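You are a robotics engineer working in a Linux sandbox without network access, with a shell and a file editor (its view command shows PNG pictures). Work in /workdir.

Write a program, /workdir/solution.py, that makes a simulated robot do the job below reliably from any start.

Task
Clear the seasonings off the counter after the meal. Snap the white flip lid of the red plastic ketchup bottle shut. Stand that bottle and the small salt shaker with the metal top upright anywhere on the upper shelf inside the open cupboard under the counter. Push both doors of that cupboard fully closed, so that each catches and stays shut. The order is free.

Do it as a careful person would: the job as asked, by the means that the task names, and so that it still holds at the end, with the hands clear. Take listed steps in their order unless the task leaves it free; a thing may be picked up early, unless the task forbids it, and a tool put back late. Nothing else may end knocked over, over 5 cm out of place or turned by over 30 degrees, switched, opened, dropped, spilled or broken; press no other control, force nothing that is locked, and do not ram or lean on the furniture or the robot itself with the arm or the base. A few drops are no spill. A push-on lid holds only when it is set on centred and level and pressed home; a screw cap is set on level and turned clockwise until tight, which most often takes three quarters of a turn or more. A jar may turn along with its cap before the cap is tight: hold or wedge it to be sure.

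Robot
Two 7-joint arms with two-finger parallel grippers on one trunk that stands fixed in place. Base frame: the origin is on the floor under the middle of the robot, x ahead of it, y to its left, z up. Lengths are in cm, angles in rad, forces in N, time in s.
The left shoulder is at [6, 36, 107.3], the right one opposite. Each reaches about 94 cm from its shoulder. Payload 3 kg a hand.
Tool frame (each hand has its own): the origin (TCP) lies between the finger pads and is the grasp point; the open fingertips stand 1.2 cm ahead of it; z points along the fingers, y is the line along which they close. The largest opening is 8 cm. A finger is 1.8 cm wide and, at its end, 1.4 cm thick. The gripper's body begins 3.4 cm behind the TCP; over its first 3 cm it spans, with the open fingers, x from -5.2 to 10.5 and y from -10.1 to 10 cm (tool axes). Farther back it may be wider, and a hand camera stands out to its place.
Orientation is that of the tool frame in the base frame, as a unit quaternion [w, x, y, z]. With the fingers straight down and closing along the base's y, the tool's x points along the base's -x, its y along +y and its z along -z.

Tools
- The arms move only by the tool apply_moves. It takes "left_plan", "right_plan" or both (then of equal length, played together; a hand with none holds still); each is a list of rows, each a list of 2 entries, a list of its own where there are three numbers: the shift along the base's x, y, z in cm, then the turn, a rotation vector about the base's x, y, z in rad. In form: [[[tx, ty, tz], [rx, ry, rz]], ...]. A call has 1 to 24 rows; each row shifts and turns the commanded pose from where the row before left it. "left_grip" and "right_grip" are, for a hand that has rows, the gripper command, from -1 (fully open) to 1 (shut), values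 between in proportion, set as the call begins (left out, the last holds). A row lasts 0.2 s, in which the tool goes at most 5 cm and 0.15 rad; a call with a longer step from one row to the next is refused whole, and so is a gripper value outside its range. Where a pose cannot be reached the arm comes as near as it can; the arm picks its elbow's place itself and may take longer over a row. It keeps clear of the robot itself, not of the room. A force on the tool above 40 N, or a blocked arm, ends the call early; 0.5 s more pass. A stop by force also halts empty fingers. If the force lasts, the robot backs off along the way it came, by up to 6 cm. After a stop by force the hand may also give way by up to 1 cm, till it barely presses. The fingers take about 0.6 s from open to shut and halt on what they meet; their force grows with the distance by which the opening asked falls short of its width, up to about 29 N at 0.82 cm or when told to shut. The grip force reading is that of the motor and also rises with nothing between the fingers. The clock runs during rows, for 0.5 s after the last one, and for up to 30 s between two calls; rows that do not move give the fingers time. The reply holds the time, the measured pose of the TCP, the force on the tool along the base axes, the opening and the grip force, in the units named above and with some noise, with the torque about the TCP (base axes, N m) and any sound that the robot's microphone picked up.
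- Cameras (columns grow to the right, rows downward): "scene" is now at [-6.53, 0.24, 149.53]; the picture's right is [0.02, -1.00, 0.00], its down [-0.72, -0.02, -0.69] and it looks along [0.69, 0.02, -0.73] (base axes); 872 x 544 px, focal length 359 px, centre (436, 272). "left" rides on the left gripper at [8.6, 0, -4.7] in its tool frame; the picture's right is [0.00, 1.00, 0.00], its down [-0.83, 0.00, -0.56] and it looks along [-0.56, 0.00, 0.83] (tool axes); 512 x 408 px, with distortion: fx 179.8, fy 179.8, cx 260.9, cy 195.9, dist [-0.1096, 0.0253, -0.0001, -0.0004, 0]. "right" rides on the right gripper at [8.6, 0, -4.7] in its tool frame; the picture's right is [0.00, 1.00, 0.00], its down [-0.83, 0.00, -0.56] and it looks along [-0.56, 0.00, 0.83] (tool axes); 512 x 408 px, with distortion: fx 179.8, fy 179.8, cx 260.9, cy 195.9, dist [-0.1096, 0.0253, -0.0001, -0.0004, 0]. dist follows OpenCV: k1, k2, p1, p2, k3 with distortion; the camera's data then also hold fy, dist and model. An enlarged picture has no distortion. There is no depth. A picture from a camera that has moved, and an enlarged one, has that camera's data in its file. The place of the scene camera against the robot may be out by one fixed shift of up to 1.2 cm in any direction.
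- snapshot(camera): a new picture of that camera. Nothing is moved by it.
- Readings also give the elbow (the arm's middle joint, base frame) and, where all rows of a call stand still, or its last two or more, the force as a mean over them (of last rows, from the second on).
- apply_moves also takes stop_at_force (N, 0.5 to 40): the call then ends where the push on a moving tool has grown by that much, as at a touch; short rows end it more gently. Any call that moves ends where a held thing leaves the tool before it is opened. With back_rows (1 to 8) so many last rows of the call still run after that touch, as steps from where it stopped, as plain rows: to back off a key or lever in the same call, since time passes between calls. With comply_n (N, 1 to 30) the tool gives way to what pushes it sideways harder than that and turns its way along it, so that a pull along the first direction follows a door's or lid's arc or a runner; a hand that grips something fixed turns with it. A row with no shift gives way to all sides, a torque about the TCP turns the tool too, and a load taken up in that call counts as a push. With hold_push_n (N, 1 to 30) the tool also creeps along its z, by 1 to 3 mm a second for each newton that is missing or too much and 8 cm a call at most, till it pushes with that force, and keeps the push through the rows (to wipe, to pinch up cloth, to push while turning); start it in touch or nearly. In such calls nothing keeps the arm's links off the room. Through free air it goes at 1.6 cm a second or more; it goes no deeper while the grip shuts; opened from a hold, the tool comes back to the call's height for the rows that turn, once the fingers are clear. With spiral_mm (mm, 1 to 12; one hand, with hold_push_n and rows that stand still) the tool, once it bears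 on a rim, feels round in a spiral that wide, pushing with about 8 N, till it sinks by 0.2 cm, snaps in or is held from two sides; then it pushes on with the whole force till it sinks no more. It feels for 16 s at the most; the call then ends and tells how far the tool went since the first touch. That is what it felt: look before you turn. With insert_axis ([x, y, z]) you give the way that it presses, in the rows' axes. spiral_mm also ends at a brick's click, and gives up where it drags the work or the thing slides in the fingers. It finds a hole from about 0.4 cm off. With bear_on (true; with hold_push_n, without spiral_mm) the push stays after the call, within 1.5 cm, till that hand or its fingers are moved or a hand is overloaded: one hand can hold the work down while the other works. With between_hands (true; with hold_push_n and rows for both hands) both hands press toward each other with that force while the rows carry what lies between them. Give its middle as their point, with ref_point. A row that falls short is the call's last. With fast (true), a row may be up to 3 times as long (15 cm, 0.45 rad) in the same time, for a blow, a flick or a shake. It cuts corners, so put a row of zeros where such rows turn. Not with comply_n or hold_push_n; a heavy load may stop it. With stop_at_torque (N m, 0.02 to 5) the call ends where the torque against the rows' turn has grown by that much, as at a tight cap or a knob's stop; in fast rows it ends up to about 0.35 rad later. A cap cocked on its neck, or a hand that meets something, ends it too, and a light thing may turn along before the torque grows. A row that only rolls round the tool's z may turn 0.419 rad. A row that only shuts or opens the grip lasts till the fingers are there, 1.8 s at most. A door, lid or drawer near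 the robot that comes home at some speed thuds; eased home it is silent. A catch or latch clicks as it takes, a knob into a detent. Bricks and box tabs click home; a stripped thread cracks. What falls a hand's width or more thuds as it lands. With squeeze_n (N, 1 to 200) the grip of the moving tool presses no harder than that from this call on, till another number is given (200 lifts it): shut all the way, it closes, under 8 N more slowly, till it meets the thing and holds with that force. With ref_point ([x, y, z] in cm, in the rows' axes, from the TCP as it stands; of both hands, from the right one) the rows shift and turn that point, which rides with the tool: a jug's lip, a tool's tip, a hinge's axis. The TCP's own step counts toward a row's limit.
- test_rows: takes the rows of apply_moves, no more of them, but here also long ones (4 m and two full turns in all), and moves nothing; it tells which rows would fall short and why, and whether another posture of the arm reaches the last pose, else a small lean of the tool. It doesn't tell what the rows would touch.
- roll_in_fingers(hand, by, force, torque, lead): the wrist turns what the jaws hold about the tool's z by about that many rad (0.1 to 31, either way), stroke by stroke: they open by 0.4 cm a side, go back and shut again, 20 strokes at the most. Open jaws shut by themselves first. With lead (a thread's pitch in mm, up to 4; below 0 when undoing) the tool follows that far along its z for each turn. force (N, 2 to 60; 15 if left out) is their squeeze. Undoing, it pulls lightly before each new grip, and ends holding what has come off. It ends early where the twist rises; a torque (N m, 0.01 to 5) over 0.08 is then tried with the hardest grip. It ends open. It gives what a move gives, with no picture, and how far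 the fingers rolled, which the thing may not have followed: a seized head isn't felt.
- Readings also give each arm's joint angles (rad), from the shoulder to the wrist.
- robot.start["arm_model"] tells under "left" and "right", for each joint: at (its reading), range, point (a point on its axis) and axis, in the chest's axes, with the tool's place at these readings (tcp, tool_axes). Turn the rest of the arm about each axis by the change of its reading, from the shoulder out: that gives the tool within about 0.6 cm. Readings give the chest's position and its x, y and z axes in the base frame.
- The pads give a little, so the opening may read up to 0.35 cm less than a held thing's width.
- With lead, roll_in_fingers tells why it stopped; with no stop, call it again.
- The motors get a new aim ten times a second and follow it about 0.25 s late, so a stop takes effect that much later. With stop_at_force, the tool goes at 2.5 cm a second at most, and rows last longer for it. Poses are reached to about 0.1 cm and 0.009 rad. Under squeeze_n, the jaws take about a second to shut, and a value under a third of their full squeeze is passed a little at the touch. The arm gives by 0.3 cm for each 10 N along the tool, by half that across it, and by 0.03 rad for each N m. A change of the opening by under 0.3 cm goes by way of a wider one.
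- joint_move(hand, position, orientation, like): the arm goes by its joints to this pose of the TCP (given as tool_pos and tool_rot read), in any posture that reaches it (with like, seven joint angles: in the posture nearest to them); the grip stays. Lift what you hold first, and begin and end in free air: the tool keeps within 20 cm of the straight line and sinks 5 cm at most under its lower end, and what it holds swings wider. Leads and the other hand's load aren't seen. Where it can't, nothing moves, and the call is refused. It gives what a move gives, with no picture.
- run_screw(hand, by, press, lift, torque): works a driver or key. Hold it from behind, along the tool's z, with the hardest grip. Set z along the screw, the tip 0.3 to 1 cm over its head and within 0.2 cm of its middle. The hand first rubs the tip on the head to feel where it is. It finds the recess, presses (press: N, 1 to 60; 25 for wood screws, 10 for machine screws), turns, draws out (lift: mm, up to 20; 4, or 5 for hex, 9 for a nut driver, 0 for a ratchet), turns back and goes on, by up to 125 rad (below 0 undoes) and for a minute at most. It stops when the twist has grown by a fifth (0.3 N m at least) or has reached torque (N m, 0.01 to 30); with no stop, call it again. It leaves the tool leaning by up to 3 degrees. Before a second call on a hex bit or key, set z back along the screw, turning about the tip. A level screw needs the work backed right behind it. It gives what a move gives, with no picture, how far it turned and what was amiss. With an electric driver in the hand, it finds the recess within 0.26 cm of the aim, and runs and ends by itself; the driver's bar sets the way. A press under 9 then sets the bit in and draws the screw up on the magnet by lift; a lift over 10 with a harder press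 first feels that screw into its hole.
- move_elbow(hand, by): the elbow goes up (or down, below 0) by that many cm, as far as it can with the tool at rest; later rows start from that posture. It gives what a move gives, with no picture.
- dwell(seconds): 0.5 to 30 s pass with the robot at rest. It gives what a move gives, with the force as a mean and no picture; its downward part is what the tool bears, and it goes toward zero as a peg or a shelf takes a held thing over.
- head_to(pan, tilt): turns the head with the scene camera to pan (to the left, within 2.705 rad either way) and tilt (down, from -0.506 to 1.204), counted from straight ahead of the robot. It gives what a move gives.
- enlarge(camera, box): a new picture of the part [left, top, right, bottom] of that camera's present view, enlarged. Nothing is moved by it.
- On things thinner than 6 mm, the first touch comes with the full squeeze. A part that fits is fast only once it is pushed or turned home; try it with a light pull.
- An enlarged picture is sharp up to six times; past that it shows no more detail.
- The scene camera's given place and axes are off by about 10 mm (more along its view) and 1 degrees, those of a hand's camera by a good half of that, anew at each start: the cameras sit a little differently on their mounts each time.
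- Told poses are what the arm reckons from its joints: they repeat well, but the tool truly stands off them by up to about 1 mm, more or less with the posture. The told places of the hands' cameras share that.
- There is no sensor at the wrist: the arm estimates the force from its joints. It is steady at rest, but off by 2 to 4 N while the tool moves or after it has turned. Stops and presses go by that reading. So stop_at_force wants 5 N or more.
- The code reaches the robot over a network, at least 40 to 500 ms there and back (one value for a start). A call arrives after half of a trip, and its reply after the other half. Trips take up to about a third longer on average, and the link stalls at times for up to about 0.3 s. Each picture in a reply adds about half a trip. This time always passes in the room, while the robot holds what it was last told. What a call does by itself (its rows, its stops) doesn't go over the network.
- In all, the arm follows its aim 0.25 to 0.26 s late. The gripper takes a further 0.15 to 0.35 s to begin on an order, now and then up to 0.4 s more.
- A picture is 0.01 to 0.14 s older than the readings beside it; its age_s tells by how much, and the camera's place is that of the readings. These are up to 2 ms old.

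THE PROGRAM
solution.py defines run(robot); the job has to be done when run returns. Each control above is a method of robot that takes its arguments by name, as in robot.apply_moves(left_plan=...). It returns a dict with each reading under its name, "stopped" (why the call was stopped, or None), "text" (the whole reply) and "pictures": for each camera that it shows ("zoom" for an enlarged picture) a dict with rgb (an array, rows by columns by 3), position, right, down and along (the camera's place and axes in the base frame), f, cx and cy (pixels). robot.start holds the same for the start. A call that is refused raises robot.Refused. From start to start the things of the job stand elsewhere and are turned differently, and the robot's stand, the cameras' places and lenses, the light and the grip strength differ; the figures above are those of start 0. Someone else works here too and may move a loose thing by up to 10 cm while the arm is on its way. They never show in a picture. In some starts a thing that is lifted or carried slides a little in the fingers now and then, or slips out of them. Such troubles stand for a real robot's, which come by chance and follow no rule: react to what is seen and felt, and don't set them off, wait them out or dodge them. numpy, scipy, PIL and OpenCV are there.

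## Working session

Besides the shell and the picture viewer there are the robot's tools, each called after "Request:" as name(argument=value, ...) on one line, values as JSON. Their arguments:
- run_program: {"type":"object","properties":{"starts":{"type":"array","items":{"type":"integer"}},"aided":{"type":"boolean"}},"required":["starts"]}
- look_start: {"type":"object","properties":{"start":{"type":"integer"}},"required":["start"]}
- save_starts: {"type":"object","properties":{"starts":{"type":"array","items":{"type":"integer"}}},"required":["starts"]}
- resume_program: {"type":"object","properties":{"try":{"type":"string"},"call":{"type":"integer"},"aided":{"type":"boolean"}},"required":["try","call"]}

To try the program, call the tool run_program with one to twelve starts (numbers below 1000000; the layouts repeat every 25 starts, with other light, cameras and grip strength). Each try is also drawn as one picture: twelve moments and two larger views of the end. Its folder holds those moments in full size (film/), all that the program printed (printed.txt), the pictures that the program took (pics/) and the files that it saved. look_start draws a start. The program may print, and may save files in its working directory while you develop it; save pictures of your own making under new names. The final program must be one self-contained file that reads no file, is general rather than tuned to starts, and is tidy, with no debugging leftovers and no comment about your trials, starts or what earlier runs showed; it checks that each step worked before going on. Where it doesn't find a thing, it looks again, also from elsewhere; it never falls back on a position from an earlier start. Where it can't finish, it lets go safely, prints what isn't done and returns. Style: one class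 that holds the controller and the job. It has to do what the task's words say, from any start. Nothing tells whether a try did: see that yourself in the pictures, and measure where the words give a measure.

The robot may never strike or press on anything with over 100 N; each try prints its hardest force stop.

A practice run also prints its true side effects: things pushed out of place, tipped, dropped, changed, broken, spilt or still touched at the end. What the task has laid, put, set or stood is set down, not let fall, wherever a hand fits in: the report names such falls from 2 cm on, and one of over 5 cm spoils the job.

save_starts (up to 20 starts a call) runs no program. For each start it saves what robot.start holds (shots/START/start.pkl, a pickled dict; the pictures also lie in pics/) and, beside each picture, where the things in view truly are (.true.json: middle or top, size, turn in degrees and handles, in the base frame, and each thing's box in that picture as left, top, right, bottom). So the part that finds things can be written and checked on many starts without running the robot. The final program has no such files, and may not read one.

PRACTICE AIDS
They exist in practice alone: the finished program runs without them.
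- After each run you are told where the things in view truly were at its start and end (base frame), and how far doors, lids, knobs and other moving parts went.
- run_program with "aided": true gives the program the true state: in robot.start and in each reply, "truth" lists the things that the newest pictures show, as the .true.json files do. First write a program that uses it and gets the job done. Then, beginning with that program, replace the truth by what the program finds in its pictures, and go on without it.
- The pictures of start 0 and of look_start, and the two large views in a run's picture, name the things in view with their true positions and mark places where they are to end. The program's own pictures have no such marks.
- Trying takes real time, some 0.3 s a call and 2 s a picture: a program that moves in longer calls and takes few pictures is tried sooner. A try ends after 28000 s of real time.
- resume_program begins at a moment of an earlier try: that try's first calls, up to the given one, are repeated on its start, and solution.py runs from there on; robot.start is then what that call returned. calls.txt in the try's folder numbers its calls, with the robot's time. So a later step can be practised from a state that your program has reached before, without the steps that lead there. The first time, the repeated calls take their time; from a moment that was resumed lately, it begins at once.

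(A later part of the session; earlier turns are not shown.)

```bash
cd /workdir && cat src/20_kitchen.py src/30_vision.py
```

```text
# ------------------------------------------------------------------ the kitchen and the things
# Kitchen frame: on the floor midway between the cupboard's hinges, x into the cupboard, y to the left.
COUNTER, COUNTER_EDGE, SHELF, SHELF_EDGE, INSIDE = 91.4, -4.1, 52.3, 3.5, 43.7
HINGE, DOOR_WIDTH, DOOR_THICK, DOOR_FOOT, DOOR_TOP = 45.55, 45.4, 1.9, 15.0, 87.3
DOORS = {"left door": 1, "right door": -1}
FURNITURE = (((COUNTER_EDGE, 80), (-200, 100), (88.1, COUNTER)), ((2, 12), (-45, 45), (85.5, 88.1)),
             ((SHELF_EDGE, 80), (-45, 45), (0, SHELF)), ((2, 80), (INSIDE, 100), (0, 88)),
             ((2, 80), (-200, -INSIDE), (0, 88)), ((-4.5, 2), (-200, -50), (0, 88)),
             ((52, 80), (-200, 100), (COUNTER, 220)), ((35, 80), (-200, 100), (145, 220)),
             ((-200, 80), (110, 130), (0, 220)))

# For each thing: where the pads take it, what they measure there, and balls (height, radius) that cover it.
THINGS = {
    "bottle": SimpleNamespace(height=20.6, radius=4.1, thickness=4.9, grip_at=18.6, gaps=(3.0, 4.8),
                              pitches=(-0.2, 0.75),
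                              balls=((4.1, 4.3), (8, 4.3), (12, 4.3), (16, 2.8))),
    "shaker": SimpleNamespace(height=8.8, radius=2.1, thickness=3.9, grip_at=6.6, gaps=(2.8, 4.6),
                              pitches=(0.25, 1.2),
                              balls=((2, 2.3), (5, 2.3)))}
CAP_RADIUS, LID_PIVOT, LID_THICK, LID_OPEN = 2.05, 19.7, 0.9, math.radians(100)
PITCH_STEP = 0.06
LIFT = 2.5                                                      # how high a thing is carried over a surface
OPEN_HAND = np.vstack([HAND_BALLS, finger_balls(8.0)])
SHUT_HAND = np.vstack([HAND_BALLS, finger_balls(0.0)])
# Points round the shut fingers from their tips backward; the first four are the corners of the tips.
FINGER_POINTS = np.array([(0.9 * x, (1.4 + max(0.0, 0.4 - z) / 2) * y, z) for z in np.arange(1.2, -3, -0.3)
                          for x, y in ((1, 1), (1, -1), (-1, 1), (-1, -1), (1, 0), (-1, 0), (0, 1), (0, -1))])


def placed(frame, points):
    """Points given in a frame (x, y, yaw), in the base frame."""
    return np.asarray(points, float) @ rot_z(frame[2]).T + [frame[0], frame[1], 0]


def within(frame, points):
    """Points given in the base frame, in a frame (x, y, yaw)."""
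    return (np.asarray(points, float) - [frame[0], frame[1], 0]) @ rot_z(frame[2])


def door_frame(kitchen, side, angle):
    """The frame on a door's hinge whose x is the way that the door is pushed shut."""
    return (*placed(kitchen, [0, side * HINGE, 0])[:2], kitchen[2] - side * angle)


def door_blocks(kitchen, side, angle, pad=0.0):
    frame = door_frame(kitchen, side, angle)
    return [block(frame, (0, DOOR_THICK), (0, -side * DOOR_WIDTH), (DOOR_FOOT, DOOR_TOP), pad),
            block(frame, (-4.6, 0), (-side * 41.3, -side * 43.9), (68, 82.5), pad)]


def thing_blocks(name, foot, yaw=None, lid=0.0):
    """Blocks that cover a standing thing; a bottle's yaw is the bearing of its lid's hinge."""
    def post(radius, low, high, frame=(foot[0], foot[1], 0)):
        return [block((frame[0], frame[1], turned), (-0.7 * radius, 0.7 * radius), (-0.7 * radius, 0.7 * radius),
                      (foot[2] + low, foot[2] + high - 0.2 * radius), 0.2 * radius) for turned in (0, np.pi / 4)]

    if name == "shaker":
        return post(2.1, 0, 6.5) + post(1.7, 6.5, 8.8)
    blocks = post(CAP_RADIUS, 15, 20.6)
    if yaw is None:
        return blocks + post(4.1, 0, 15.5) + (post(4.0, 19, 24) if lid else [])
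    frame = (foot[0], foot[1], yaw)
    blocks.append(block(frame, (-1, 1), (-2.6, 2.6), (foot[2], foot[2] + 14), 1.5))
    return blocks + ([block(frame, (2.2, 3.0), (-1.4, 1.4), (foot[2] + 20, foot[2] + 23.3), 0.6)] if lid else [])


def loaded_hand(name, axes):
    """The balls of a hand that holds the thing upright with these tool axes."""
    kind = THINGS[name]
    load = [(*(axes[2] * (height - kind.grip_at)), radius) for height, radius in kind.balls]
    return np.vstack([HAND_BALLS, finger_balls(4.0), load])


def grip_style(pitch, flip):
    """A whole number for the way a hand holds a thing: its pitch in steps, and whether the camera is above."""
    return 2 * np.round(pitch / PITCH_STEP).astype(int) + (flip > 0.5)


def style_axes(azimuth, style):
    return tool_axes(azimuth, style // 2 * PITCH_STEP, style % 2 * np.pi)


def leading_point(axes, toward):
    """The place on the shut fingers' tips, from the TCP, that leads when they move in a direction."""
    corners = FINGER_POINTS[:4] @ axes.transpose(0, 2, 1)
    ahead = corners @ toward
    weight = np.exp((ahead - ahead.max(1, keepdims=True)) / 0.3)
    point = (corners * weight[..., None]).sum(1) / weight.sum(1, keepdims=True)
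    return point + np.outer(ahead.max(1) - point @ toward, toward)


def on_lid(foot, yaw, angle, axes, off=0.0, reach=2.6):
    """TCP places at which the shut fingers stand off the back of the lid when it is open by angle."""
    back = heading(np.float64(yaw))
    along, out = UP * math.sin(angle) - back * math.cos(angle), back * math.sin(angle) + UP * math.cos(angle)
    tcp = along * reach - leading_point(axes, -out)
    points = tcp[:, None] + FINGER_POINTS @ axes.transpose(0, 2, 1)
    beyond = np.hypot(points @ along - 2.0, points @ np.cross(along, out)) - CAP_RADIUS
    sunk = (-(points @ out) - 3 * np.maximum(beyond, 0)).max(1)
    return foot + back * 2.0 + UP * LID_PIVOT + tcp + np.outer(sunk + LID_THICK + off, out)


def on_door(kitchen, side, angle, radius, height, axes, inner, off=0.0):
    """TCP places at which the shut fingers stand off a door's outer or inner face."""
    frame = door_frame(kitchen, side, angle)
    sign = -1 if inner else 1
    toward = sign * heading(np.float64(frame[2]))
    spot = placed(frame, np.stack([np.full(len(radius), DOOR_THICK * inner), -side * radius, height], 1))
    tcp = spot - leading_point(axes, toward)
    x, y, z = np.moveaxis(within(frame, tcp[:, None] + FINGER_POINTS @ axes.transpose(0, 2, 1)), 2, 0)
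    beyond = np.maximum(np.maximum(-side * y - DOOR_WIDTH, z - DOOR_TOP), 0)
    return tcp - np.outer((sign * (x - DOOR_THICK * inner) - 3 * beyond).max(1) + off, toward)


# ------------------------------------------------------------------ pictures
def make_view(camera, picture, balls):
    """A picture with its camera's data; balls (x, y, z, radius) cover the parts of the robot that may hide things."""
    u, _, vt = np.linalg.svd(np.array([picture["right"], picture["down"], picture["along"]], float).T)
    rgb = np.ascontiguousarray(picture["rgb"][..., :3])
    view = SimpleNamespace(camera=camera, rgb=rgb, told=(np.array(picture["position"], float), u @ vt), f=picture["f"],
                           centre=np.array([picture["cx"], picture["cy"]]), bend=list(picture.get("dist", (0, 0)))[:2],
                           size=np.array(rgb.shape[1::-1]), made={})
    view.pos, view.axes = view.told
    rows, columns = np.mgrid[2:rgb.shape[0] + 2:4, 2:rgb.shape[1] + 2:4]
    ways = rays(view, np.stack([columns, rows], -1))
    toward = balls[:, :3] - view.pos
    outside = (toward ** 2).sum(1) - balls[:, 3] ** 2
    hidden = (ways @ toward[outside > 4].T > np.sqrt(outside[outside > 4])).any(2)
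    if camera in HANDS:
        hidden |= ways @ view.axes[:, 1] > 0.8 * (ways @ view.axes[:, 2])
    view.clear = cv2.resize(1 - hidden.astype(np.float32), None, fx=4, fy=4)[:rgb.shape[0], :rgb.shape[1]]
    return view


def remount(view, fault):
    """Corrects the place of a view's camera by a shift and a turn in the camera's own axes."""
    pos, axes = view.told
    view.pos, view.axes = pos + axes @ fault[:3], axes @ Rotation.from_rotvec(fault[3:]).as_matrix()


def project(view, points):
    """The pixels of points; those behind the camera land far outside the picture."""
    local = (np.asarray(points, np.float32) - view.pos.astype(np.float32)) @ view.axes.astype(np.float32)
    flat = local[..., :2] / np.maximum(local[..., 2:], 1e-2)
    if any(view.bend):
        r2 = np.minimum((flat ** 2).sum(-1, keepdims=True), 9)
        flat = flat * (1 + r2 * (view.bend[0] + view.bend[1] * r2))
    return (flat * view.f + view.centre).astype(np.float32)


def rays(view, pixels):
    flat = bent = (np.asarray(pixels, float) - view.centre) / view.f
    for _ in range(20 if any(view.bend) else 0):
        r2 = (flat ** 2).sum(-1, keepdims=True)
        flat = (flat + bent / (1 + r2 * (view.bend[0] + view.bend[1] * r2))) / 2
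    return unit(np.concatenate([flat, np.ones(flat.shape[:-1] + (1,))], -1)) @ view.axes.T


def on_level(view, points, level):
    """Where the lines of sight through the points meet a level plane."""
    way = points - view.pos
    return view.pos + way * ((level - view.pos[2]) / np.minimum(way[..., 2:], -1e-3))


def sample(image, pixels):
    """The image's values at any array of pixels; zero outside."""
    flat = np.clip(pixels.reshape(-1, 2), -9, 9999).astype(np.float32)
    padded = np.resize(flat, (len(flat) // 1024 + 1, 1024, 2))
    values = cv2.remap(image, padded, None, cv2.INTER_LINEAR, borderMode=cv2.BORDER_CONSTANT)
    return values.reshape((-1,) + image.shape[2:])[:len(flat)].reshape(pixels.shape[:-1] + image.shape[2:])


def layer(view, make, *options):
    """An image derived from a view, made once."""
    if (make, options) not in view.made:
        view.made[make, options] = make(view, *options)
    return view.made[make, options]


def tones(view, blur):
    """Brightness and two colour axes on a log scale, so that steps in them do not depend on the light."""
    red, green, blue = np.log(cv2.GaussianBlur(view.rgb.astype(np.float32), (0, 0), blur) + 12).transpose(2, 0, 1)
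    return np.dstack([(red + green + blue) / 3, red - green, (red + green) / 2 - blue])


def slopes(view, blur):
    """The structure tensor (xx, xy, yy) of the tones, scaled to the height of a step."""
    across, down = (cv2.Sobel(layer(view, tones, blur), cv2.CV_32F, *order) * (np.hypot(blur, 0.8) * 2.5 / 8)
                    for order in ((1, 0), (0, 1)))
    return np.dstack([(across * across).sum(2), (across * down).sum(2), (down * down).sum(2)])


def edge_nearness(view, width):
    """For twelve directions, how near each pixel is to an edge that runs that way, less what is usual there."""
    xx, xy, yy = cv2.GaussianBlur(layer(view, slopes, 1.0), (0, 0), 1.0).transpose(2, 0, 1)
    strength, normal = np.sqrt(np.hypot(xx - yy, 2 * xy)), np.arctan2(2 * xy, xx - yy) / 2
    edges = cv2.Canny(*((1000 * strength * f(normal)).astype(np.int16) for f in (np.cos, np.sin)), 60, 110, L2gradient=True)
    maps = []
    for direction in np.arange(12) * np.pi / 12:
        along = (edges > 0) & (np.abs(np.cos(normal - direction)) < 0.2)
        near = np.exp(-0.5 * (cv2.distanceTransform(np.uint8(~along), cv2.DIST_L2, 3) / width) ** 2)
        maps.append((near - cv2.blur(near, (int(12 * width) | 1,) * 2)) * view.clear)
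    return np.stack(maps)


def near_edges(view, points, tangents):
    """A tolerant measure of how well the picture shows edges through the points along the tangents."""
    maps = layer(view, edge_nearness, view.f * (0.014 if view.camera in HANDS else 0.016))
    pixels = project(view, points)
    way = project(view, points + tangents) - pixels
    direction = np.round(np.arctan2(way[..., 1], way[..., 0]) * 12 / np.pi).astype(int) % 12
    index = np.clip(pixels, 0, view.size - 1).astype(int)
    return maps[direction, index[..., 1], index[..., 0]] * np.all(np.abs(pixels - index) < 1, -1)


def on_edges(view, points, tangents, blur):
    """How clearly (0 to 1) the picture shows edges exactly through the points along the tangents."""
    pixels = project(view, points)
    way = project(view, points + 0.2 * tangents) - pixels
    x, y = np.moveaxis(way / (np.linalg.norm(way, axis=-1, keepdims=True) + 1e-6), -1, 0)
    xx, xy, yy = np.moveaxis(sample(layer(view, slopes, blur), pixels), -1, 0)
    across, along = (np.sqrt(np.maximum(v, 0)) for v in (xx * y * y - 2 * xy * x * y + yy * x * x,
                                                       xx * x * x + 2 * xy * x * y + yy * y * y))
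    step = np.maximum(across - 1.5 * along, 0)
    return step / (step + 0.2) * sample(view.clear, pixels)


def climb(rate, start, spread, rng, rounds=8, count=160):
    """The values near start that rate best, and their rating (cross-entropy search)."""
    best, spread = np.array(start, float), np.array(spread, float)
    for _ in range(rounds):
        trials = best + spread * np.vstack([np.zeros(len(best)), rng.normal(size=(count, len(best)))])
        ratings = rate(trials)
        order = np.argsort(-ratings)
        best, spread = trials[order[0]], 0.4 * spread + 0.5 * trials[order[:count // 10]].std(0)
    return best, ratings[order[0]]


def lattice(frame, xs, ys, level):
    """Points in rows and columns on a level plane, given in a frame."""
    return placed(frame, np.stack([*np.meshgrid(xs, ys, indexing="ij"), np.full((len(xs), len(ys)), level)], -1))


def find_pads(views):
    """The pixels of the open fingers' black pads, which stay dark in all these views of one hand; None if unsure."""
    brightest = cv2.GaussianBlur(np.max([view.rgb.mean(2) for view in views], 0), (0, 0), 0.7)
    found = []
    for pad in PADS:
        u, v = project(views[0], views[0].pos + views[0].axes @ pad).astype(int)
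        area = brightest[v - 45:v + 46, u - 55:u + 56]
        dark = np.uint8(area < 0.6 * np.percentile(area, 3) + 0.4 * np.percentile(area, 40))
        count, _, stats, middles = cv2.connectedComponentsWithStats(cv2.morphologyEx(dark, cv2.MORPH_OPEN, np.ones((7, 7))))
        blobs = [n for n in range(1, count) if 600 < stats[n, 4] < 2600 and stats[n, 2:4].max() < 66]
        if len(blobs) != 1:
            return None
        found.append(middles[blobs[0]] + [u - 55, v - 45])
    return np.array(found)


def match_grain(views, kitchen):
    """Pairs of views and their pixels that show the same grain on the counter."""
    half, slack = 20, 28
    spots = lattice(kitchen, np.arange(-7, 45, 0.1), np.arange(-40, 40, 0.1), COUNTER)
    grains, shown, pairs = [], [], []
    for view in views:
        pixels = project(view, spots)
        flat = sample(layer(view, tones, 0.5)[..., 0], pixels)
        grains.append(np.clip(cv2.GaussianBlur(flat, (0, 0), 1) - cv2.GaussianBlur(flat, (0, 0), 4), -0.04, 0.04))
        shown.append(cv2.erode(sample(view.clear, pixels), np.ones((2 * half, 2 * half))) > 0.9)
    middles = (range(half + slack, size - half - slack, 40) for size in spots.shape[:2])
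    for (i, j), u, v in itertools.product(itertools.combinations(range(len(views)), 2), *middles):
        if shown[i][u, v] and shown[j][u, v] and np.linalg.norm(views[i].pos - views[j].pos) > 3:
            patch, area = (grains[n][u - r:u + r + 1, v - r:v + r + 1] for n, r in ((i, half), (j, half + slack)))
            match = cv2.matchTemplate(area, patch, cv2.TM_CCOEFF_NORMED)
            _, best, _, (b, a) = cv2.minMaxLoc(match)
            if best > max(0.4, 1.4 * cv2.circle(match, (b, a), 5, 0, -1).max()):
                pairs.append((i, j, *project(views[i], spots[u, v]),
                              *project(views[j], spots[u + a - slack, v + b - slack])))
    pairs = np.reshape(pairs, (-1, 6))
    return pairs[:, :2].astype(int), pairs[:, 2:].reshape(-1, 2, 2)


def calibrate(views, kitchen):
    """How each hand's camera sits off its told place, from the counter's grain and the pads in its views."""
    which, pixels = match_grain(views, kitchen)
    hands = sorted({view.camera for view in views})
    wide = [[view for view in views if view.camera == hand and view.bend[0]] for hand in hands]
    pads = [find_pads(some) for some in wide]
    usual = np.tile([0.5, 0.5, 1, 0.01, 0.01, 0.01], len(hands))

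    def misses(faults, tolerance):
        points, off = np.zeros((len(which), 2, 3)), []
        for n, view in enumerate(views):
            remount(view, faults.reshape(-1, 6)[hands.index(view.camera)])
            points[which == n] = on_level(view, view.pos + rays(view, pixels[which == n]), COUNTER)
        for (view, *_), found in zip(wide, pads):
            if found is not None:
                toward = PADS @ view.told[1].T + view.told[0] - view.pos
                off.append(np.cross(rays(view, found), toward).ravel() / 0.08)
        apart = np.diff(points[..., :2], axis=1).ravel()
        apart *= tolerance / np.hypot(tolerance, apart) / 0.1 * np.sqrt(60 / max(len(which), 60))
        return np.concatenate([apart, *off, faults / usual])

    faults = 0 * usual
    for tolerance in (1.0, 0.2):
        faults = least_squares(misses, faults, x_scale=usual, args=(tolerance,)).x
    return dict(zip(hands, faults.reshape(-1, 6)))


# ------------------------------------------------------------------ seeing the cupboard
def in_frames(frames, points):
    """Points (or rows of them) given in many frames (rows of x, y, yaw), in the base frame."""
    return points @ rot_z(frames[:, 2]).transpose(0, 2, 1) + frames[:, None] * [1, 1, 0]


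def under_counter(view, frames, points):
    """Whether the counter hides the points (one row for each kitchen frame)."""
    inward = heading(frames[:, 2])[:, None]
    depths = [((on_level(view, points, level) - frames[:, None]) * inward).sum(2) for level in (COUNTER, 88.1)]
    return (np.maximum(*depths) > COUNTER_EDGE - 0.3) & (view.pos[2] > COUNTER)


def rate_counter_edge(views, frames, measure, span=90):
    along = np.arange(-span, span + 1, 3.0)
    points = in_frames(frames, np.stack([np.full(len(along), COUNTER_EDGE), along, np.full(len(along), COUNTER)], 1))
    return sum(measure(view, points, heading(frames[:, 2] + np.pi / 2)[:, None]).sum(1) for view in views)


def rate_door(views, frames, side, angles, measure, depths):
    """How well the views show a door's top, free and bottom edges, taken at these depths behind its face."""
    out, up = np.arange(3, DOOR_WIDTH, 3.0), np.arange(DOOR_FOOT + 3, DOOR_TOP, 6.0)
    outline = np.array([(-side * r, DOOR_TOP, 1, 0, 0) for r in out] + [(-side * r, DOOR_FOOT, 1, 0, 1) for r in out[::3]]
                       + [(-side * DOOR_WIDTH, z, 0, 1, 0) for z in up])
    doors = np.c_[in_frames(frames, np.array([[0, side * HINGE, 0]]))[:, 0, :2], frames[:, 2] - side * angles]
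    tangents = in_frames(doors * [0, 0, 1], np.c_[np.zeros(len(outline)), outline[:, 2:4]])
    total = np.zeros(len(frames))
    for depth in depths:
        points = in_frames(doors, np.c_[np.full(len(outline), depth), outline[:, :2]])
        for view in views:
            shown = ~under_counter(view, frames, points)
            if len(depths) > 1:
                facing = (((view.pos - points[:, 0]) * heading(doors[:, 2])).sum(1) > 0) == (depth > 0)
                end_on = ((view.pos - points[:, -1]) * tangents[:, 0]).sum(1) * side < 0
                shown &= facing[:, None] | (outline[:, 1] == DOOR_TOP) | (end_on[:, None] & (outline[:, 3] == 1))
            total += (measure(view, points, tangents) * shown).sum(1)
    return total


def find_cupboard(views, rng):
    """A rough kitchen frame, the doors' angles, and how well they fit, from any views of them."""
    def rate(rows):
        return (rate_counter_edge(views, rows[:, :3], near_edges)
                + sum(rate_door(views, rows[:, :3], side, rows[:, column], near_edges, [1.0])
                      for column, side in ((3, 1), (4, -1))))

    yaws, distances = np.radians(np.arange(-120, 121, 1.5)), np.arange(25, 125, 1.5)
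    yaw, distance = grid(yaws, distances)
    lines = np.c_[heading(yaw)[:, :2] * distance[:, None], yaw]
    rating = rate_counter_edge(views, lines, near_edges).reshape(len(yaws), -1)
    peaks = np.flatnonzero(rating == ndimage.maximum_filter(rating, 5))
    found = []
    for line in lines[peaks[np.argsort(-rating.flat[peaks])[:5]]]:
        shifts, angles = np.arange(-80, 81, 2.0), np.radians(np.arange(3, 109, 3))
        frames = line + np.outer(shifts, heading(line[2] + np.pi / 2))
        left, right = (rate_door(views, np.repeat(frames, len(angles), 0), side, np.tile(angles, len(shifts)),
                                 near_edges, [1.0]).reshape(len(shifts), -1) for side in (1, -1))
        i = np.argmax(left.max(1) + right.max(1))
        start = [*frames[i], angles[left[i].argmax()], angles[right[i].argmax()]]
        found.append(climb(rate, start, [1, 1, 0.015, 0.03, 0.03], rng, 5))
    found.sort(key=lambda pair: -pair[1])
    return found


def fit_cupboard(views, start, spread, rng):
    """The kitchen frame and the doors' angles near start that fit the views' edges exactly."""
    for blur, scale in ((2.5, 1.0), (1.0, 0.35)):
        def measure(view, points, tangents, blur=blur):
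            return on_edges(view, points, tangents, blur)

        def rate(rows, measure=measure):
            return (rate_counter_edge(views, rows[:, :3], measure)
                    + sum(rate_door(views, rows[:, :3], side, rows[:, column], measure, [0, DOOR_THICK])
                          for column, side in ((3, 1), (4, -1))))

        start, rating = climb(rate, start, np.multiply(spread, scale), rng, 8, 300)
    return start, rating
```

```bash
cd /workdir && cat src/34_things.py src/40_job.py | head -330
```

```text
# ------------------------------------------------------------------ seeing the things
def make_shape(profile, rims, step, cores=()):
    """An upright shape. Rows of its profile and rims hold height, two half widths and roundness (2 for an ellipse);
    a rim's row also tells whether it is a top (1), a bottom (-1) or a band. Its cores (height and three half
    axes) are ellipsoids inside the thing, which hide what lies behind them."""
    profile = np.array(profile, float)
    z = np.arange(profile[0, 0] + step / 2, profile[-1, 0], step)
    below, here, above = (np.stack([np.interp(z + off, profile[:, 0], column) for column in profile.T], 1)
                          for off in (-0.05, 0, 0.05))
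    return SimpleNamespace(sides=np.c_[here[:, :3], (above - below)[:, 1:3] / 0.1, here[:, 3]], rims=rims, cores=cores)


def make_cylinder(radius, low, high, rims, cores=()):
    return make_shape([(z, radius, radius, 2) for z in (low, high)],
                      [(z, r, r, 2, end) for z, r, end in rims], min(0.7, (high - low) / 2), cores)


BOTTLE_BODY = make_shape([(0.3, 2.35, 3.85, 1.55), (1, 2.43, 3.95, 1.55), (4.7, 2.43, 3.97, 1.55),
                          (7.3, 2.15, 3.55, 1.55), (10.3, 2.45, 3.97, 1.55), (12.6, 2.45, 3.97, 1.55),
                          (14, 2.22, 3.5, 1.6), (15, 1.98, 2.98, 1.7), (16, 1.9, 2.47, 1.8), (17.4, 1.7, 1.75, 2)],
                         [(0.2, 2.27, 3.78, 1.55, -1)], 0.9,
                         [(19.2, 2.1, 2.1, 1.3), (11.8, 2.3, 3.75, 4)])
BOTTLE_CAP = make_cylinder(1.95, 18.05, 19.5, [(18.05, 1.95, -1), (19.5, 1.95, 1)], [(14.5, 1.9, 2.9, 3.5)])
BOTTLE_LID = make_cylinder(1.93, -0.1, 0.85, [(-0.1, 1.93, -1), (0.85, 1.93, 1)])
SHAKER_BODY = make_cylinder(1.8, 0.2, 5.2, [(0.1, 1.78, -1), (3.25, 1.6, 0), (5.2, 1.6, 1)], [(7.5, 1.7, 1.7, 1.3)])
SHAKER_CAP = make_cylinder(1.6, 6.8, 8.1, [(6.8, 1.58, -1), (7.95, 1.58, 1), (8.65, 0.85, 1)])
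SHAPES = {"bottle": (BOTTLE_BODY, BOTTLE_CAP), "shaker": (SHAKER_BODY, SHAKER_CAP)}


def section(a, b, normal, roundness):
    """The point at which a section with half widths a and b faces that way, and how far out it lies."""
    cos, sin = a * np.cos(normal), b * np.sin(normal)
    reach = (np.abs(cos) ** roundness + np.abs(sin) ** roundness) ** (1 / roundness)
    return (a * np.sign(cos) * (np.abs(cos) / reach) ** (roundness - 1),
            b * np.sign(sin) * (np.abs(sin) / reach) ** (roundness - 1), reach)


def outline(view, shape, origins, axes):
    """Points, tangents and outward directions of a shape's edges in each pose, and which of them face the view."""
    eye = np.einsum("nji,nj->ni", axes, view.pos - origins)[:, None]
    away, toward = np.hypot(eye[..., 0], eye[..., 1]), bearing(eye)
    z, a, b, slope_a, slope_b, roundness = np.repeat(shape.sides, 2, 0).T
    side = np.tile([1, -1], len(shape.sides))
    normal = toward + side * np.pi / 2
    for _ in range(2):
        slope = slope_a * np.cos(normal) ** 2 + slope_b * np.sin(normal) ** 2
        cos = (section(a, b, normal, roundness)[2] + slope * (eye[..., 2] - z)) / away
        normal = toward + side * np.arccos(np.clip(cos, -1, 1))
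    points = np.stack([*section(a, b, normal, roundness)[:2], z + 0 * normal], -1)
    outward = heading(normal) - slope[..., None] * UP
    parts = [(points, unit(np.cross(outward, points - eye)), outward, np.abs(cos) < 0.9)]
    for z, a, b, roundness, end in shape.rims:
        normal = toward + np.linspace(-np.pi, np.pi, int(5 * (a + b)), endpoint=False)
        x, y, reach = section(a, b, normal, roundness)
        shown = (away * np.cos(normal - toward) > reach) | (end * (eye[..., 2] - z) > 0)
        parts.append((np.stack([x, y, z + 0 * x], -1), heading(normal + np.pi / 2), heading(normal) + end * UP, shown))
    points, tangents, outward, shown = (np.concatenate(part, 1) for part in zip(*parts))
    for height, *size in shape.cores:
        start, sight = (points - height * UP) / size, unit((eye - points) / size)
        ahead = -(start * sight).sum(2)
        shown &= (ahead < 0) | ((start ** 2).sum(2) - ahead ** 2 > 1)
    across = unit(np.cross(tangents, points - eye))
    outward, back = across * np.sign((across * outward).sum(2, keepdims=True)), axes.transpose(0, 2, 1)
    return origins[:, None] + points @ back, tangents @ back, outward @ back, shown


def redness(view, blur):
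    return np.clip((layer(view, tones, blur)[..., 1] - 0.5) / 0.3, 0, 1) * view.clear


def contrast(view, blur):
    """How much more the brightness varies about each pixel than in its surroundings."""
    bright = layer(view, tones, 0.5)[..., 0]
    spread = cv2.GaussianBlur(bright ** 2, (0, 0), blur) - cv2.GaussianBlur(bright, (0, 0), blur) ** 2
    spread = np.minimum(np.sqrt(np.abs(spread)) / 0.15, 1)
    return (spread - cv2.blur(spread, (int(20 * blur),) * 2)) * view.clear


def blur_for(view, size, place):
    """The blur in pixels that stands for a size at that place, in coarse steps."""
    return max(0.8, 1.3 ** round(math.log(size * view.f / np.linalg.norm(place - view.pos), 1.3)))


def rate_shape(views, shape, origins, axes, detail):
    """The evidence in the views for a shape in each pose, and the number of its points that they can show."""
    evidence, count = np.zeros((2, len(origins)))
    for view in views:
        points, tangents, outward, shown = outline(view, shape, origins, axes)
        blur = blur_for(view, detail, np.median(points[:, 0], 0))
        step = max(0.5, 3 * detail)
        fit = on_edges(view, points, tangents, blur) - on_edges(view, points + step * outward, tangents, blur) / 2
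        if shape is BOTTLE_BODY:
            inner, outer = (sample(layer(view, redness, blur), project(view, points + off * outward)) for off in (-step, step))
            fit = (fit + inner - outer) / 2
        weight = shown * sample(view.clear, project(view, points))
        evidence += (fit * shown - 0.1 * weight).sum(1)
        count += weight.sum(1)
    return evidence, count


def thing_poses(name, rows, level, lying):
    """Feet and axes of a thing for rows of its middle's x and y and its yaw."""
    kind, axes = THINGS[name], rot_z(rows[:, 2]) @ rot_y(np.pi / 2 * lying)
    middles = np.c_[rows[:, :2], np.full(len(rows), level + (kind.thickness if lying else kind.height) / 2)]
    return middles - axes[:, :, 2] * kind.height / 2, axes


def rate_lid(views, feet, axes, angles, detail=0.1):
    lid = axes @ rot_y(angles)
    return rate_shape(views, BOTTLE_LID, feet + axes @ [2, 0, LID_PIVOT] - 2 * lid[:, :, 0], lid, detail)


def find_thing(name, views, places, level, lying, rng):
    """The pose of a thing, standing or lying at one of the places, that fits the views best."""
    def rate(rows, detail):
        poses = thing_poses(name, rows, level, lying)
        return sum(np.array(rate_shape(views, shape, *poses, detail)) for shape in SHAPES[name])

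    red = name == "bottle"
    yaws = np.arange(0, 2 * np.pi, 0.2) if lying else np.arange(4 if red else 1) * np.pi / 4
    rows = np.c_[np.repeat(places[:, :2], len(yaws), 0), np.tile(yaws, len(places))]
    feet, axes = thing_poses(name, rows, level, lying)
    marks = feet[:, None] + axes[:, None, :, 2] * np.array([1.5, 6, 12, 14, 16] if red else [1, 5, 7.5, 8.5])[:, None]
    salience = sum(sample(layer(view, redness if red else contrast, blur_for(view, 0.6, places.mean(0))),
                          project(view, marks)).sum(1) for view in views)
    rows = rows[np.argsort(-salience)[:2500]]
    rating, found = rate(rows, 0.3)[0], []
    for _ in range(4):
        best = row = rows[np.argmax(rating)]
        rating[np.linalg.norm(rows - best, axis=1) < 2] = -np.inf
        for detail, spread in ((0.25, 0.4), (0.1, 0.15)):
            row, value = climb(lambda trials, detail=detail: rate(trials, detail)[0], row,
                               spread * np.array([1, 1, 0.3 if lying else 0.8 * red]), rng, 4, 60)
        found.append((value, *row))
    row = np.array([max(found)[1:]])
    (evidence,), (count,) = rate(row, 0.1)
    global FOUND; FOUND=found
    return SimpleNamespace(foot=thing_poses(name, row, level, lying)[0][0], yaw=row[0, 2], level=level, lying=lying,
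                           lid=0.0, evidence=evidence, fit=evidence / max(count, 30))


# ------------------------------------------------------------------ the job
class Job:
    """The controller and the job. A step that goes wrong raises RuntimeError and is tried anew."""

    def __init__(self, robot):
        self.robot, self.now = robot, robot.start
        self.rng = np.random.default_rng(0)
        self.kitchen = None
        self.door = {}                  # door: how far it is open
        self.where = {}                 # thing: its foot, and for the bottle its yaw and lid
        self.clutter = []               # blocks for whatever else is on the counter and the shelf
        self.spots = {}                 # level: free places on it, and how far each is from the clutter
        self.load = dict.fromkeys(HANDS)
        self.parked = set()
        self.done = set()
        self.clicked = False
        self.mount = {}                 # hand: how its camera sits off the told place

    # ---------------------------------------------------------- readings and plain moves
    def joints(self, hand):
        return np.array(self.now[hand + "_joint angles"])

    def pose(self, hand):
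        axes = Rotation.from_quat(np.roll(self.now[hand + "_tool_rot"], -1)).as_matrix()
        return np.array(self.now[hand + "_tool_pos"]), axes

    def gap(self, hand):
        return self.now[hand + "_finger_gap"]

    def command(self, control, **arguments):
        self.now = getattr(self.robot, control)(**arguments)
        self.clicked |= "click" in str(self.now.get("heard"))
        return self.now["stopped"]

    def grip(self, hand, shut):
        if (self.gap(hand) > 0.2) if shut else (self.gap(hand) < 7.8):
            self.command("apply_moves", **{hand + "_plan": [[[0, 0, 0], [0, 0, 0]]], hand + "_grip": 1 if shut else -1})

    def lead(self, hand, poses, pace=1.5, **options):
        """Leads the tool straight from pose to pose, by pace cm a row. Tells whether something stopped it."""
        rows, (pos, axes) = [], self.pose(hand)
        for next_pos, next_axes in poses:
            shift, twist = next_pos - pos, Rotation.from_matrix(next_axes @ axes.T).as_rotvec()
            count = int(max(np.linalg.norm(shift) / pace, np.linalg.norm(twist) / 0.06)) + 1
            rows += [[(shift / count).tolist(), (twist / count).tolist()]] * count
            pos, axes = next_pos, next_axes
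        self.parked.discard(hand)
        for first in range(0, len(rows), 24):
            if self.command("apply_moves", **{hand + "_plan": rows[first:first + 24]}, **options):
                return True
        return False

    def slide(self, hand, poses, pace=1.5):
        """Leads the tool through free air, and checks that it arrives."""
        if self.lead(hand, poses, pace) or np.linalg.norm(self.pose(hand)[0] - poses[-1][0]) > 0.8:
            raise RuntimeError(f"the {hand} hand did not arrive ({self.now['stopped']})")

    def swing_arm(self, hand, q, splits=2):
        pos, axes = tool_poses(hand, q)
        try:
            stopped = self.command("joint_move", hand=hand, position=pos[0].tolist(), like=q.tolist(),
                                   orientation=np.roll(Rotation.from_matrix(axes[0]).as_quat(), 1).tolist())
        except self.robot.Refused as refusal:
            if not splits:
                raise RuntimeError(f"the {hand} arm refused a move ({refusal})") from None
            self.swing_arm(hand, (self.joints(hand) + q) / 2, splits - 1)
            self.swing_arm(hand, q, splits - 1)
        else:
            if stopped:
                raise RuntimeError(f"the {hand} arm was stopped ({stopped})")

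    def follow(self, hand, route):
        self.parked.discard(hand)
        for a, b in zip(route, route[1:]):
            for q in np.linspace(a, b, int(np.abs(b - a).max() / (0.6 if self.load[hand] else 1.0)) + 2)[1:]:
                self.swing_arm(hand, q)
                if self.load[hand]:
                    self.check_hold(hand)

    def view_of(self, camera, picture):
        balls = []
        for hand in HANDS:
            centres, radii = arm_balls(hand, self.joints(hand), np.vstack([HAND_BALLS, finger_outline(self.gap(hand))]))
            balls.append(np.c_[centres[0], radii + (camera != hand)])
        view = make_view(camera, picture, np.vstack(balls))
        remount(view, self.mount.get(camera, np.zeros(6)))
        return view

    # ---------------------------------------------------------- planning
    def blocks(self, hand=None, without=(), door=None):
        """All that an arm has to keep clear of; with no hand named, the other arm is left out."""
        blocks = OWN_BLOCKS + [block(self.kitchen, *spans) for spans in FURNITURE] + self.clutter
        for name, angle in {**self.door, **(door or {})}.items():
            if name not in without:
                blocks = blocks + door_blocks(self.kitchen, DOORS[name], angle)
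        for name, thing in self.where.items():
            if name not in without:
                blocks = blocks + thing_blocks(name, thing.foot, thing.yaw, thing.lid)
        if hand:
            centres, radii = arm_balls(OTHER[hand], self.joints(OTHER[hand]), OPEN_HAND)
            blocks = blocks + [[*centre, 0, 0, 0, 0, radius + 3] for centre, radius in zip(centres[0], radii)]
        return blocks

    def hand_balls(self, hand):
        if self.load[hand]:
            return self.load[hand].balls
        return np.vstack([HAND_BALLS, finger_balls(self.gap(hand))])

    def go_to_any(self, hand, goals, merits):
        """Takes the arm to the best of the goal postures that a route leads to, and tells which that is."""
        start, load = self.joints(hand), self.load[hand]
        blocks, balls = self.blocks(hand), self.hand_balls(hand)
        worth = np.where(clearance(hand, goals, blocks, balls) > 0, merits, -np.inf)
        worth -= 0.25 * np.linalg.norm(goals - start, axis=1)
        for _ in range(min(6, np.isfinite(worth).sum())):
            best = int(np.argmax(worth))
            route = find_route(hand, start, goals[best], blocks, balls, self.rng, load and load.up)
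            if route:
                self.follow(hand, route)
                return best
            worth = worth - 1.5 * (np.linalg.norm(goals - goals[best], axis=1) < 0.8)
            worth[best] = -np.inf
        raise RuntimeError(f"no route for the {hand} arm")

    def park(self, hand):
        """Folds an arm up, away from the work."""
        if hand in self.parked:
            return
        q1, q2, q4 = grid(np.linspace(-1.6, 1.6, 17), [-0.7, -0.4], [1.6, 2.0])
        q = np.stack([q1, q2, 0 * q1, q4, 0 * q1, np.full(len(q1), 1.5), np.zeros(len(q1))], 1)
        tool = tool_poses(hand, q)[0]
        away = np.linalg.norm(tool - placed(self.kitchen, [-10, 0, 110]), axis=1)
        apart = np.linalg.norm(tool - SHOULDER[OTHER[hand]], axis=1)
        room = np.minimum(clearance(hand, q, self.blocks(hand), OPEN_HAND), 6)
        self.go_to_any(hand, q, room + np.minimum(away, 75) / 8 + np.minimum(apart, 80) / 8)
        self.parked.add(hand)

    def take_turn(self, hand):
        """Makes room for a hand that is to work."""
        self.park(OTHER[hand])

    def best_ways(self, make_plan, low, high):
        """The better hand for a stroke, and its ways to make it; None if neither hand can."""
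        found = {hand: search(hand, make_plan, low, high, self.rng) for hand in HANDS}
        merit = {hand: ways.merit[0] - 0.4 * (hand in self.parked) for hand, ways in found.items() if len(ways.q)}
        hand = max(merit, key=merit.get, default=None)
        return hand, found.get(hand)

    def begin(self, hand, ways, shut):
        """Takes a hand to the start of one of its strokes, and gives that stroke."""
        self.take_turn(hand)
        self.grip(hand, shut)
        return picked(ways, self.go_to_any(hand, ways.q[:, 0], ways.merit))

    # ---------------------------------------------------------- the lid
    def lid_path(self, axes):
        """The TCP's way down behind the lid, round with it and onto the cap."""
        bottle = self.where["bottle"]
        foot, yaw, angle = bottle.foot, bottle.yaw, bottle.lid
        behind = on_lid(foot, yaw, angle, axes, off=1.0)
        arc = [on_lid(foot, yaw, a, axes) for a in np.linspace(angle, min(angle, 0.35), 7)]
        return np.stack([behind + 4 * UP, behind, *arc, on_lid(foot, yaw, 0, axes, reach=2.3)], 1)

    def lid_ways(self):
        bottle = self.where["bottle"]
        scene = self.blocks(without=["bottle"]), SHUT_HAND
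        shut, opened = (thing_blocks("bottle", bottle.foot, bottle.yaw, lid) for lid in (0, bottle.lid))

        def make_plan(azimuth, pitch, flip):
            axes = tool_axes(azimuth, pitch, np.pi * (flip > 0.5))
            pos = self.lid_path(axes)[:, [0, 1, 4, 9]]
            near = np.min([tool_clearance(pos[:, step], axes, own, HAND_BALLS)
                           for step, own in ((1, opened), (2, shut), (3, shut))], 0)
            hooked = np.maximum(axes[:, :, 2] @ heading(np.float64(bottle.yaw)), 0)
            bonus = np.where(near > 0.5, np.minimum(near - 1.5, 0) - 2 * hooked - np.abs(pitch - 0.9) / 2, -FAR)
            return SimpleNamespace(pos=pos, axes=axes[:, None], scenes=[scene] * 4, key=0, bonus=bonus)

        return self.best_ways(make_plan, [-np.pi, 0.4, 0], [np.pi, 1.4, 1])

    def shut_lid(self):
        self.inspect("bottle")
        if not self.where["bottle"].lid:
            return
        hand, ways = self.lid_ways()
        if not hand or ways.merit[0] < 0.5:
            self.bring_nearer("bottle", HANDS)
            raise RuntimeError("the bottle had to be brought nearer first")
```

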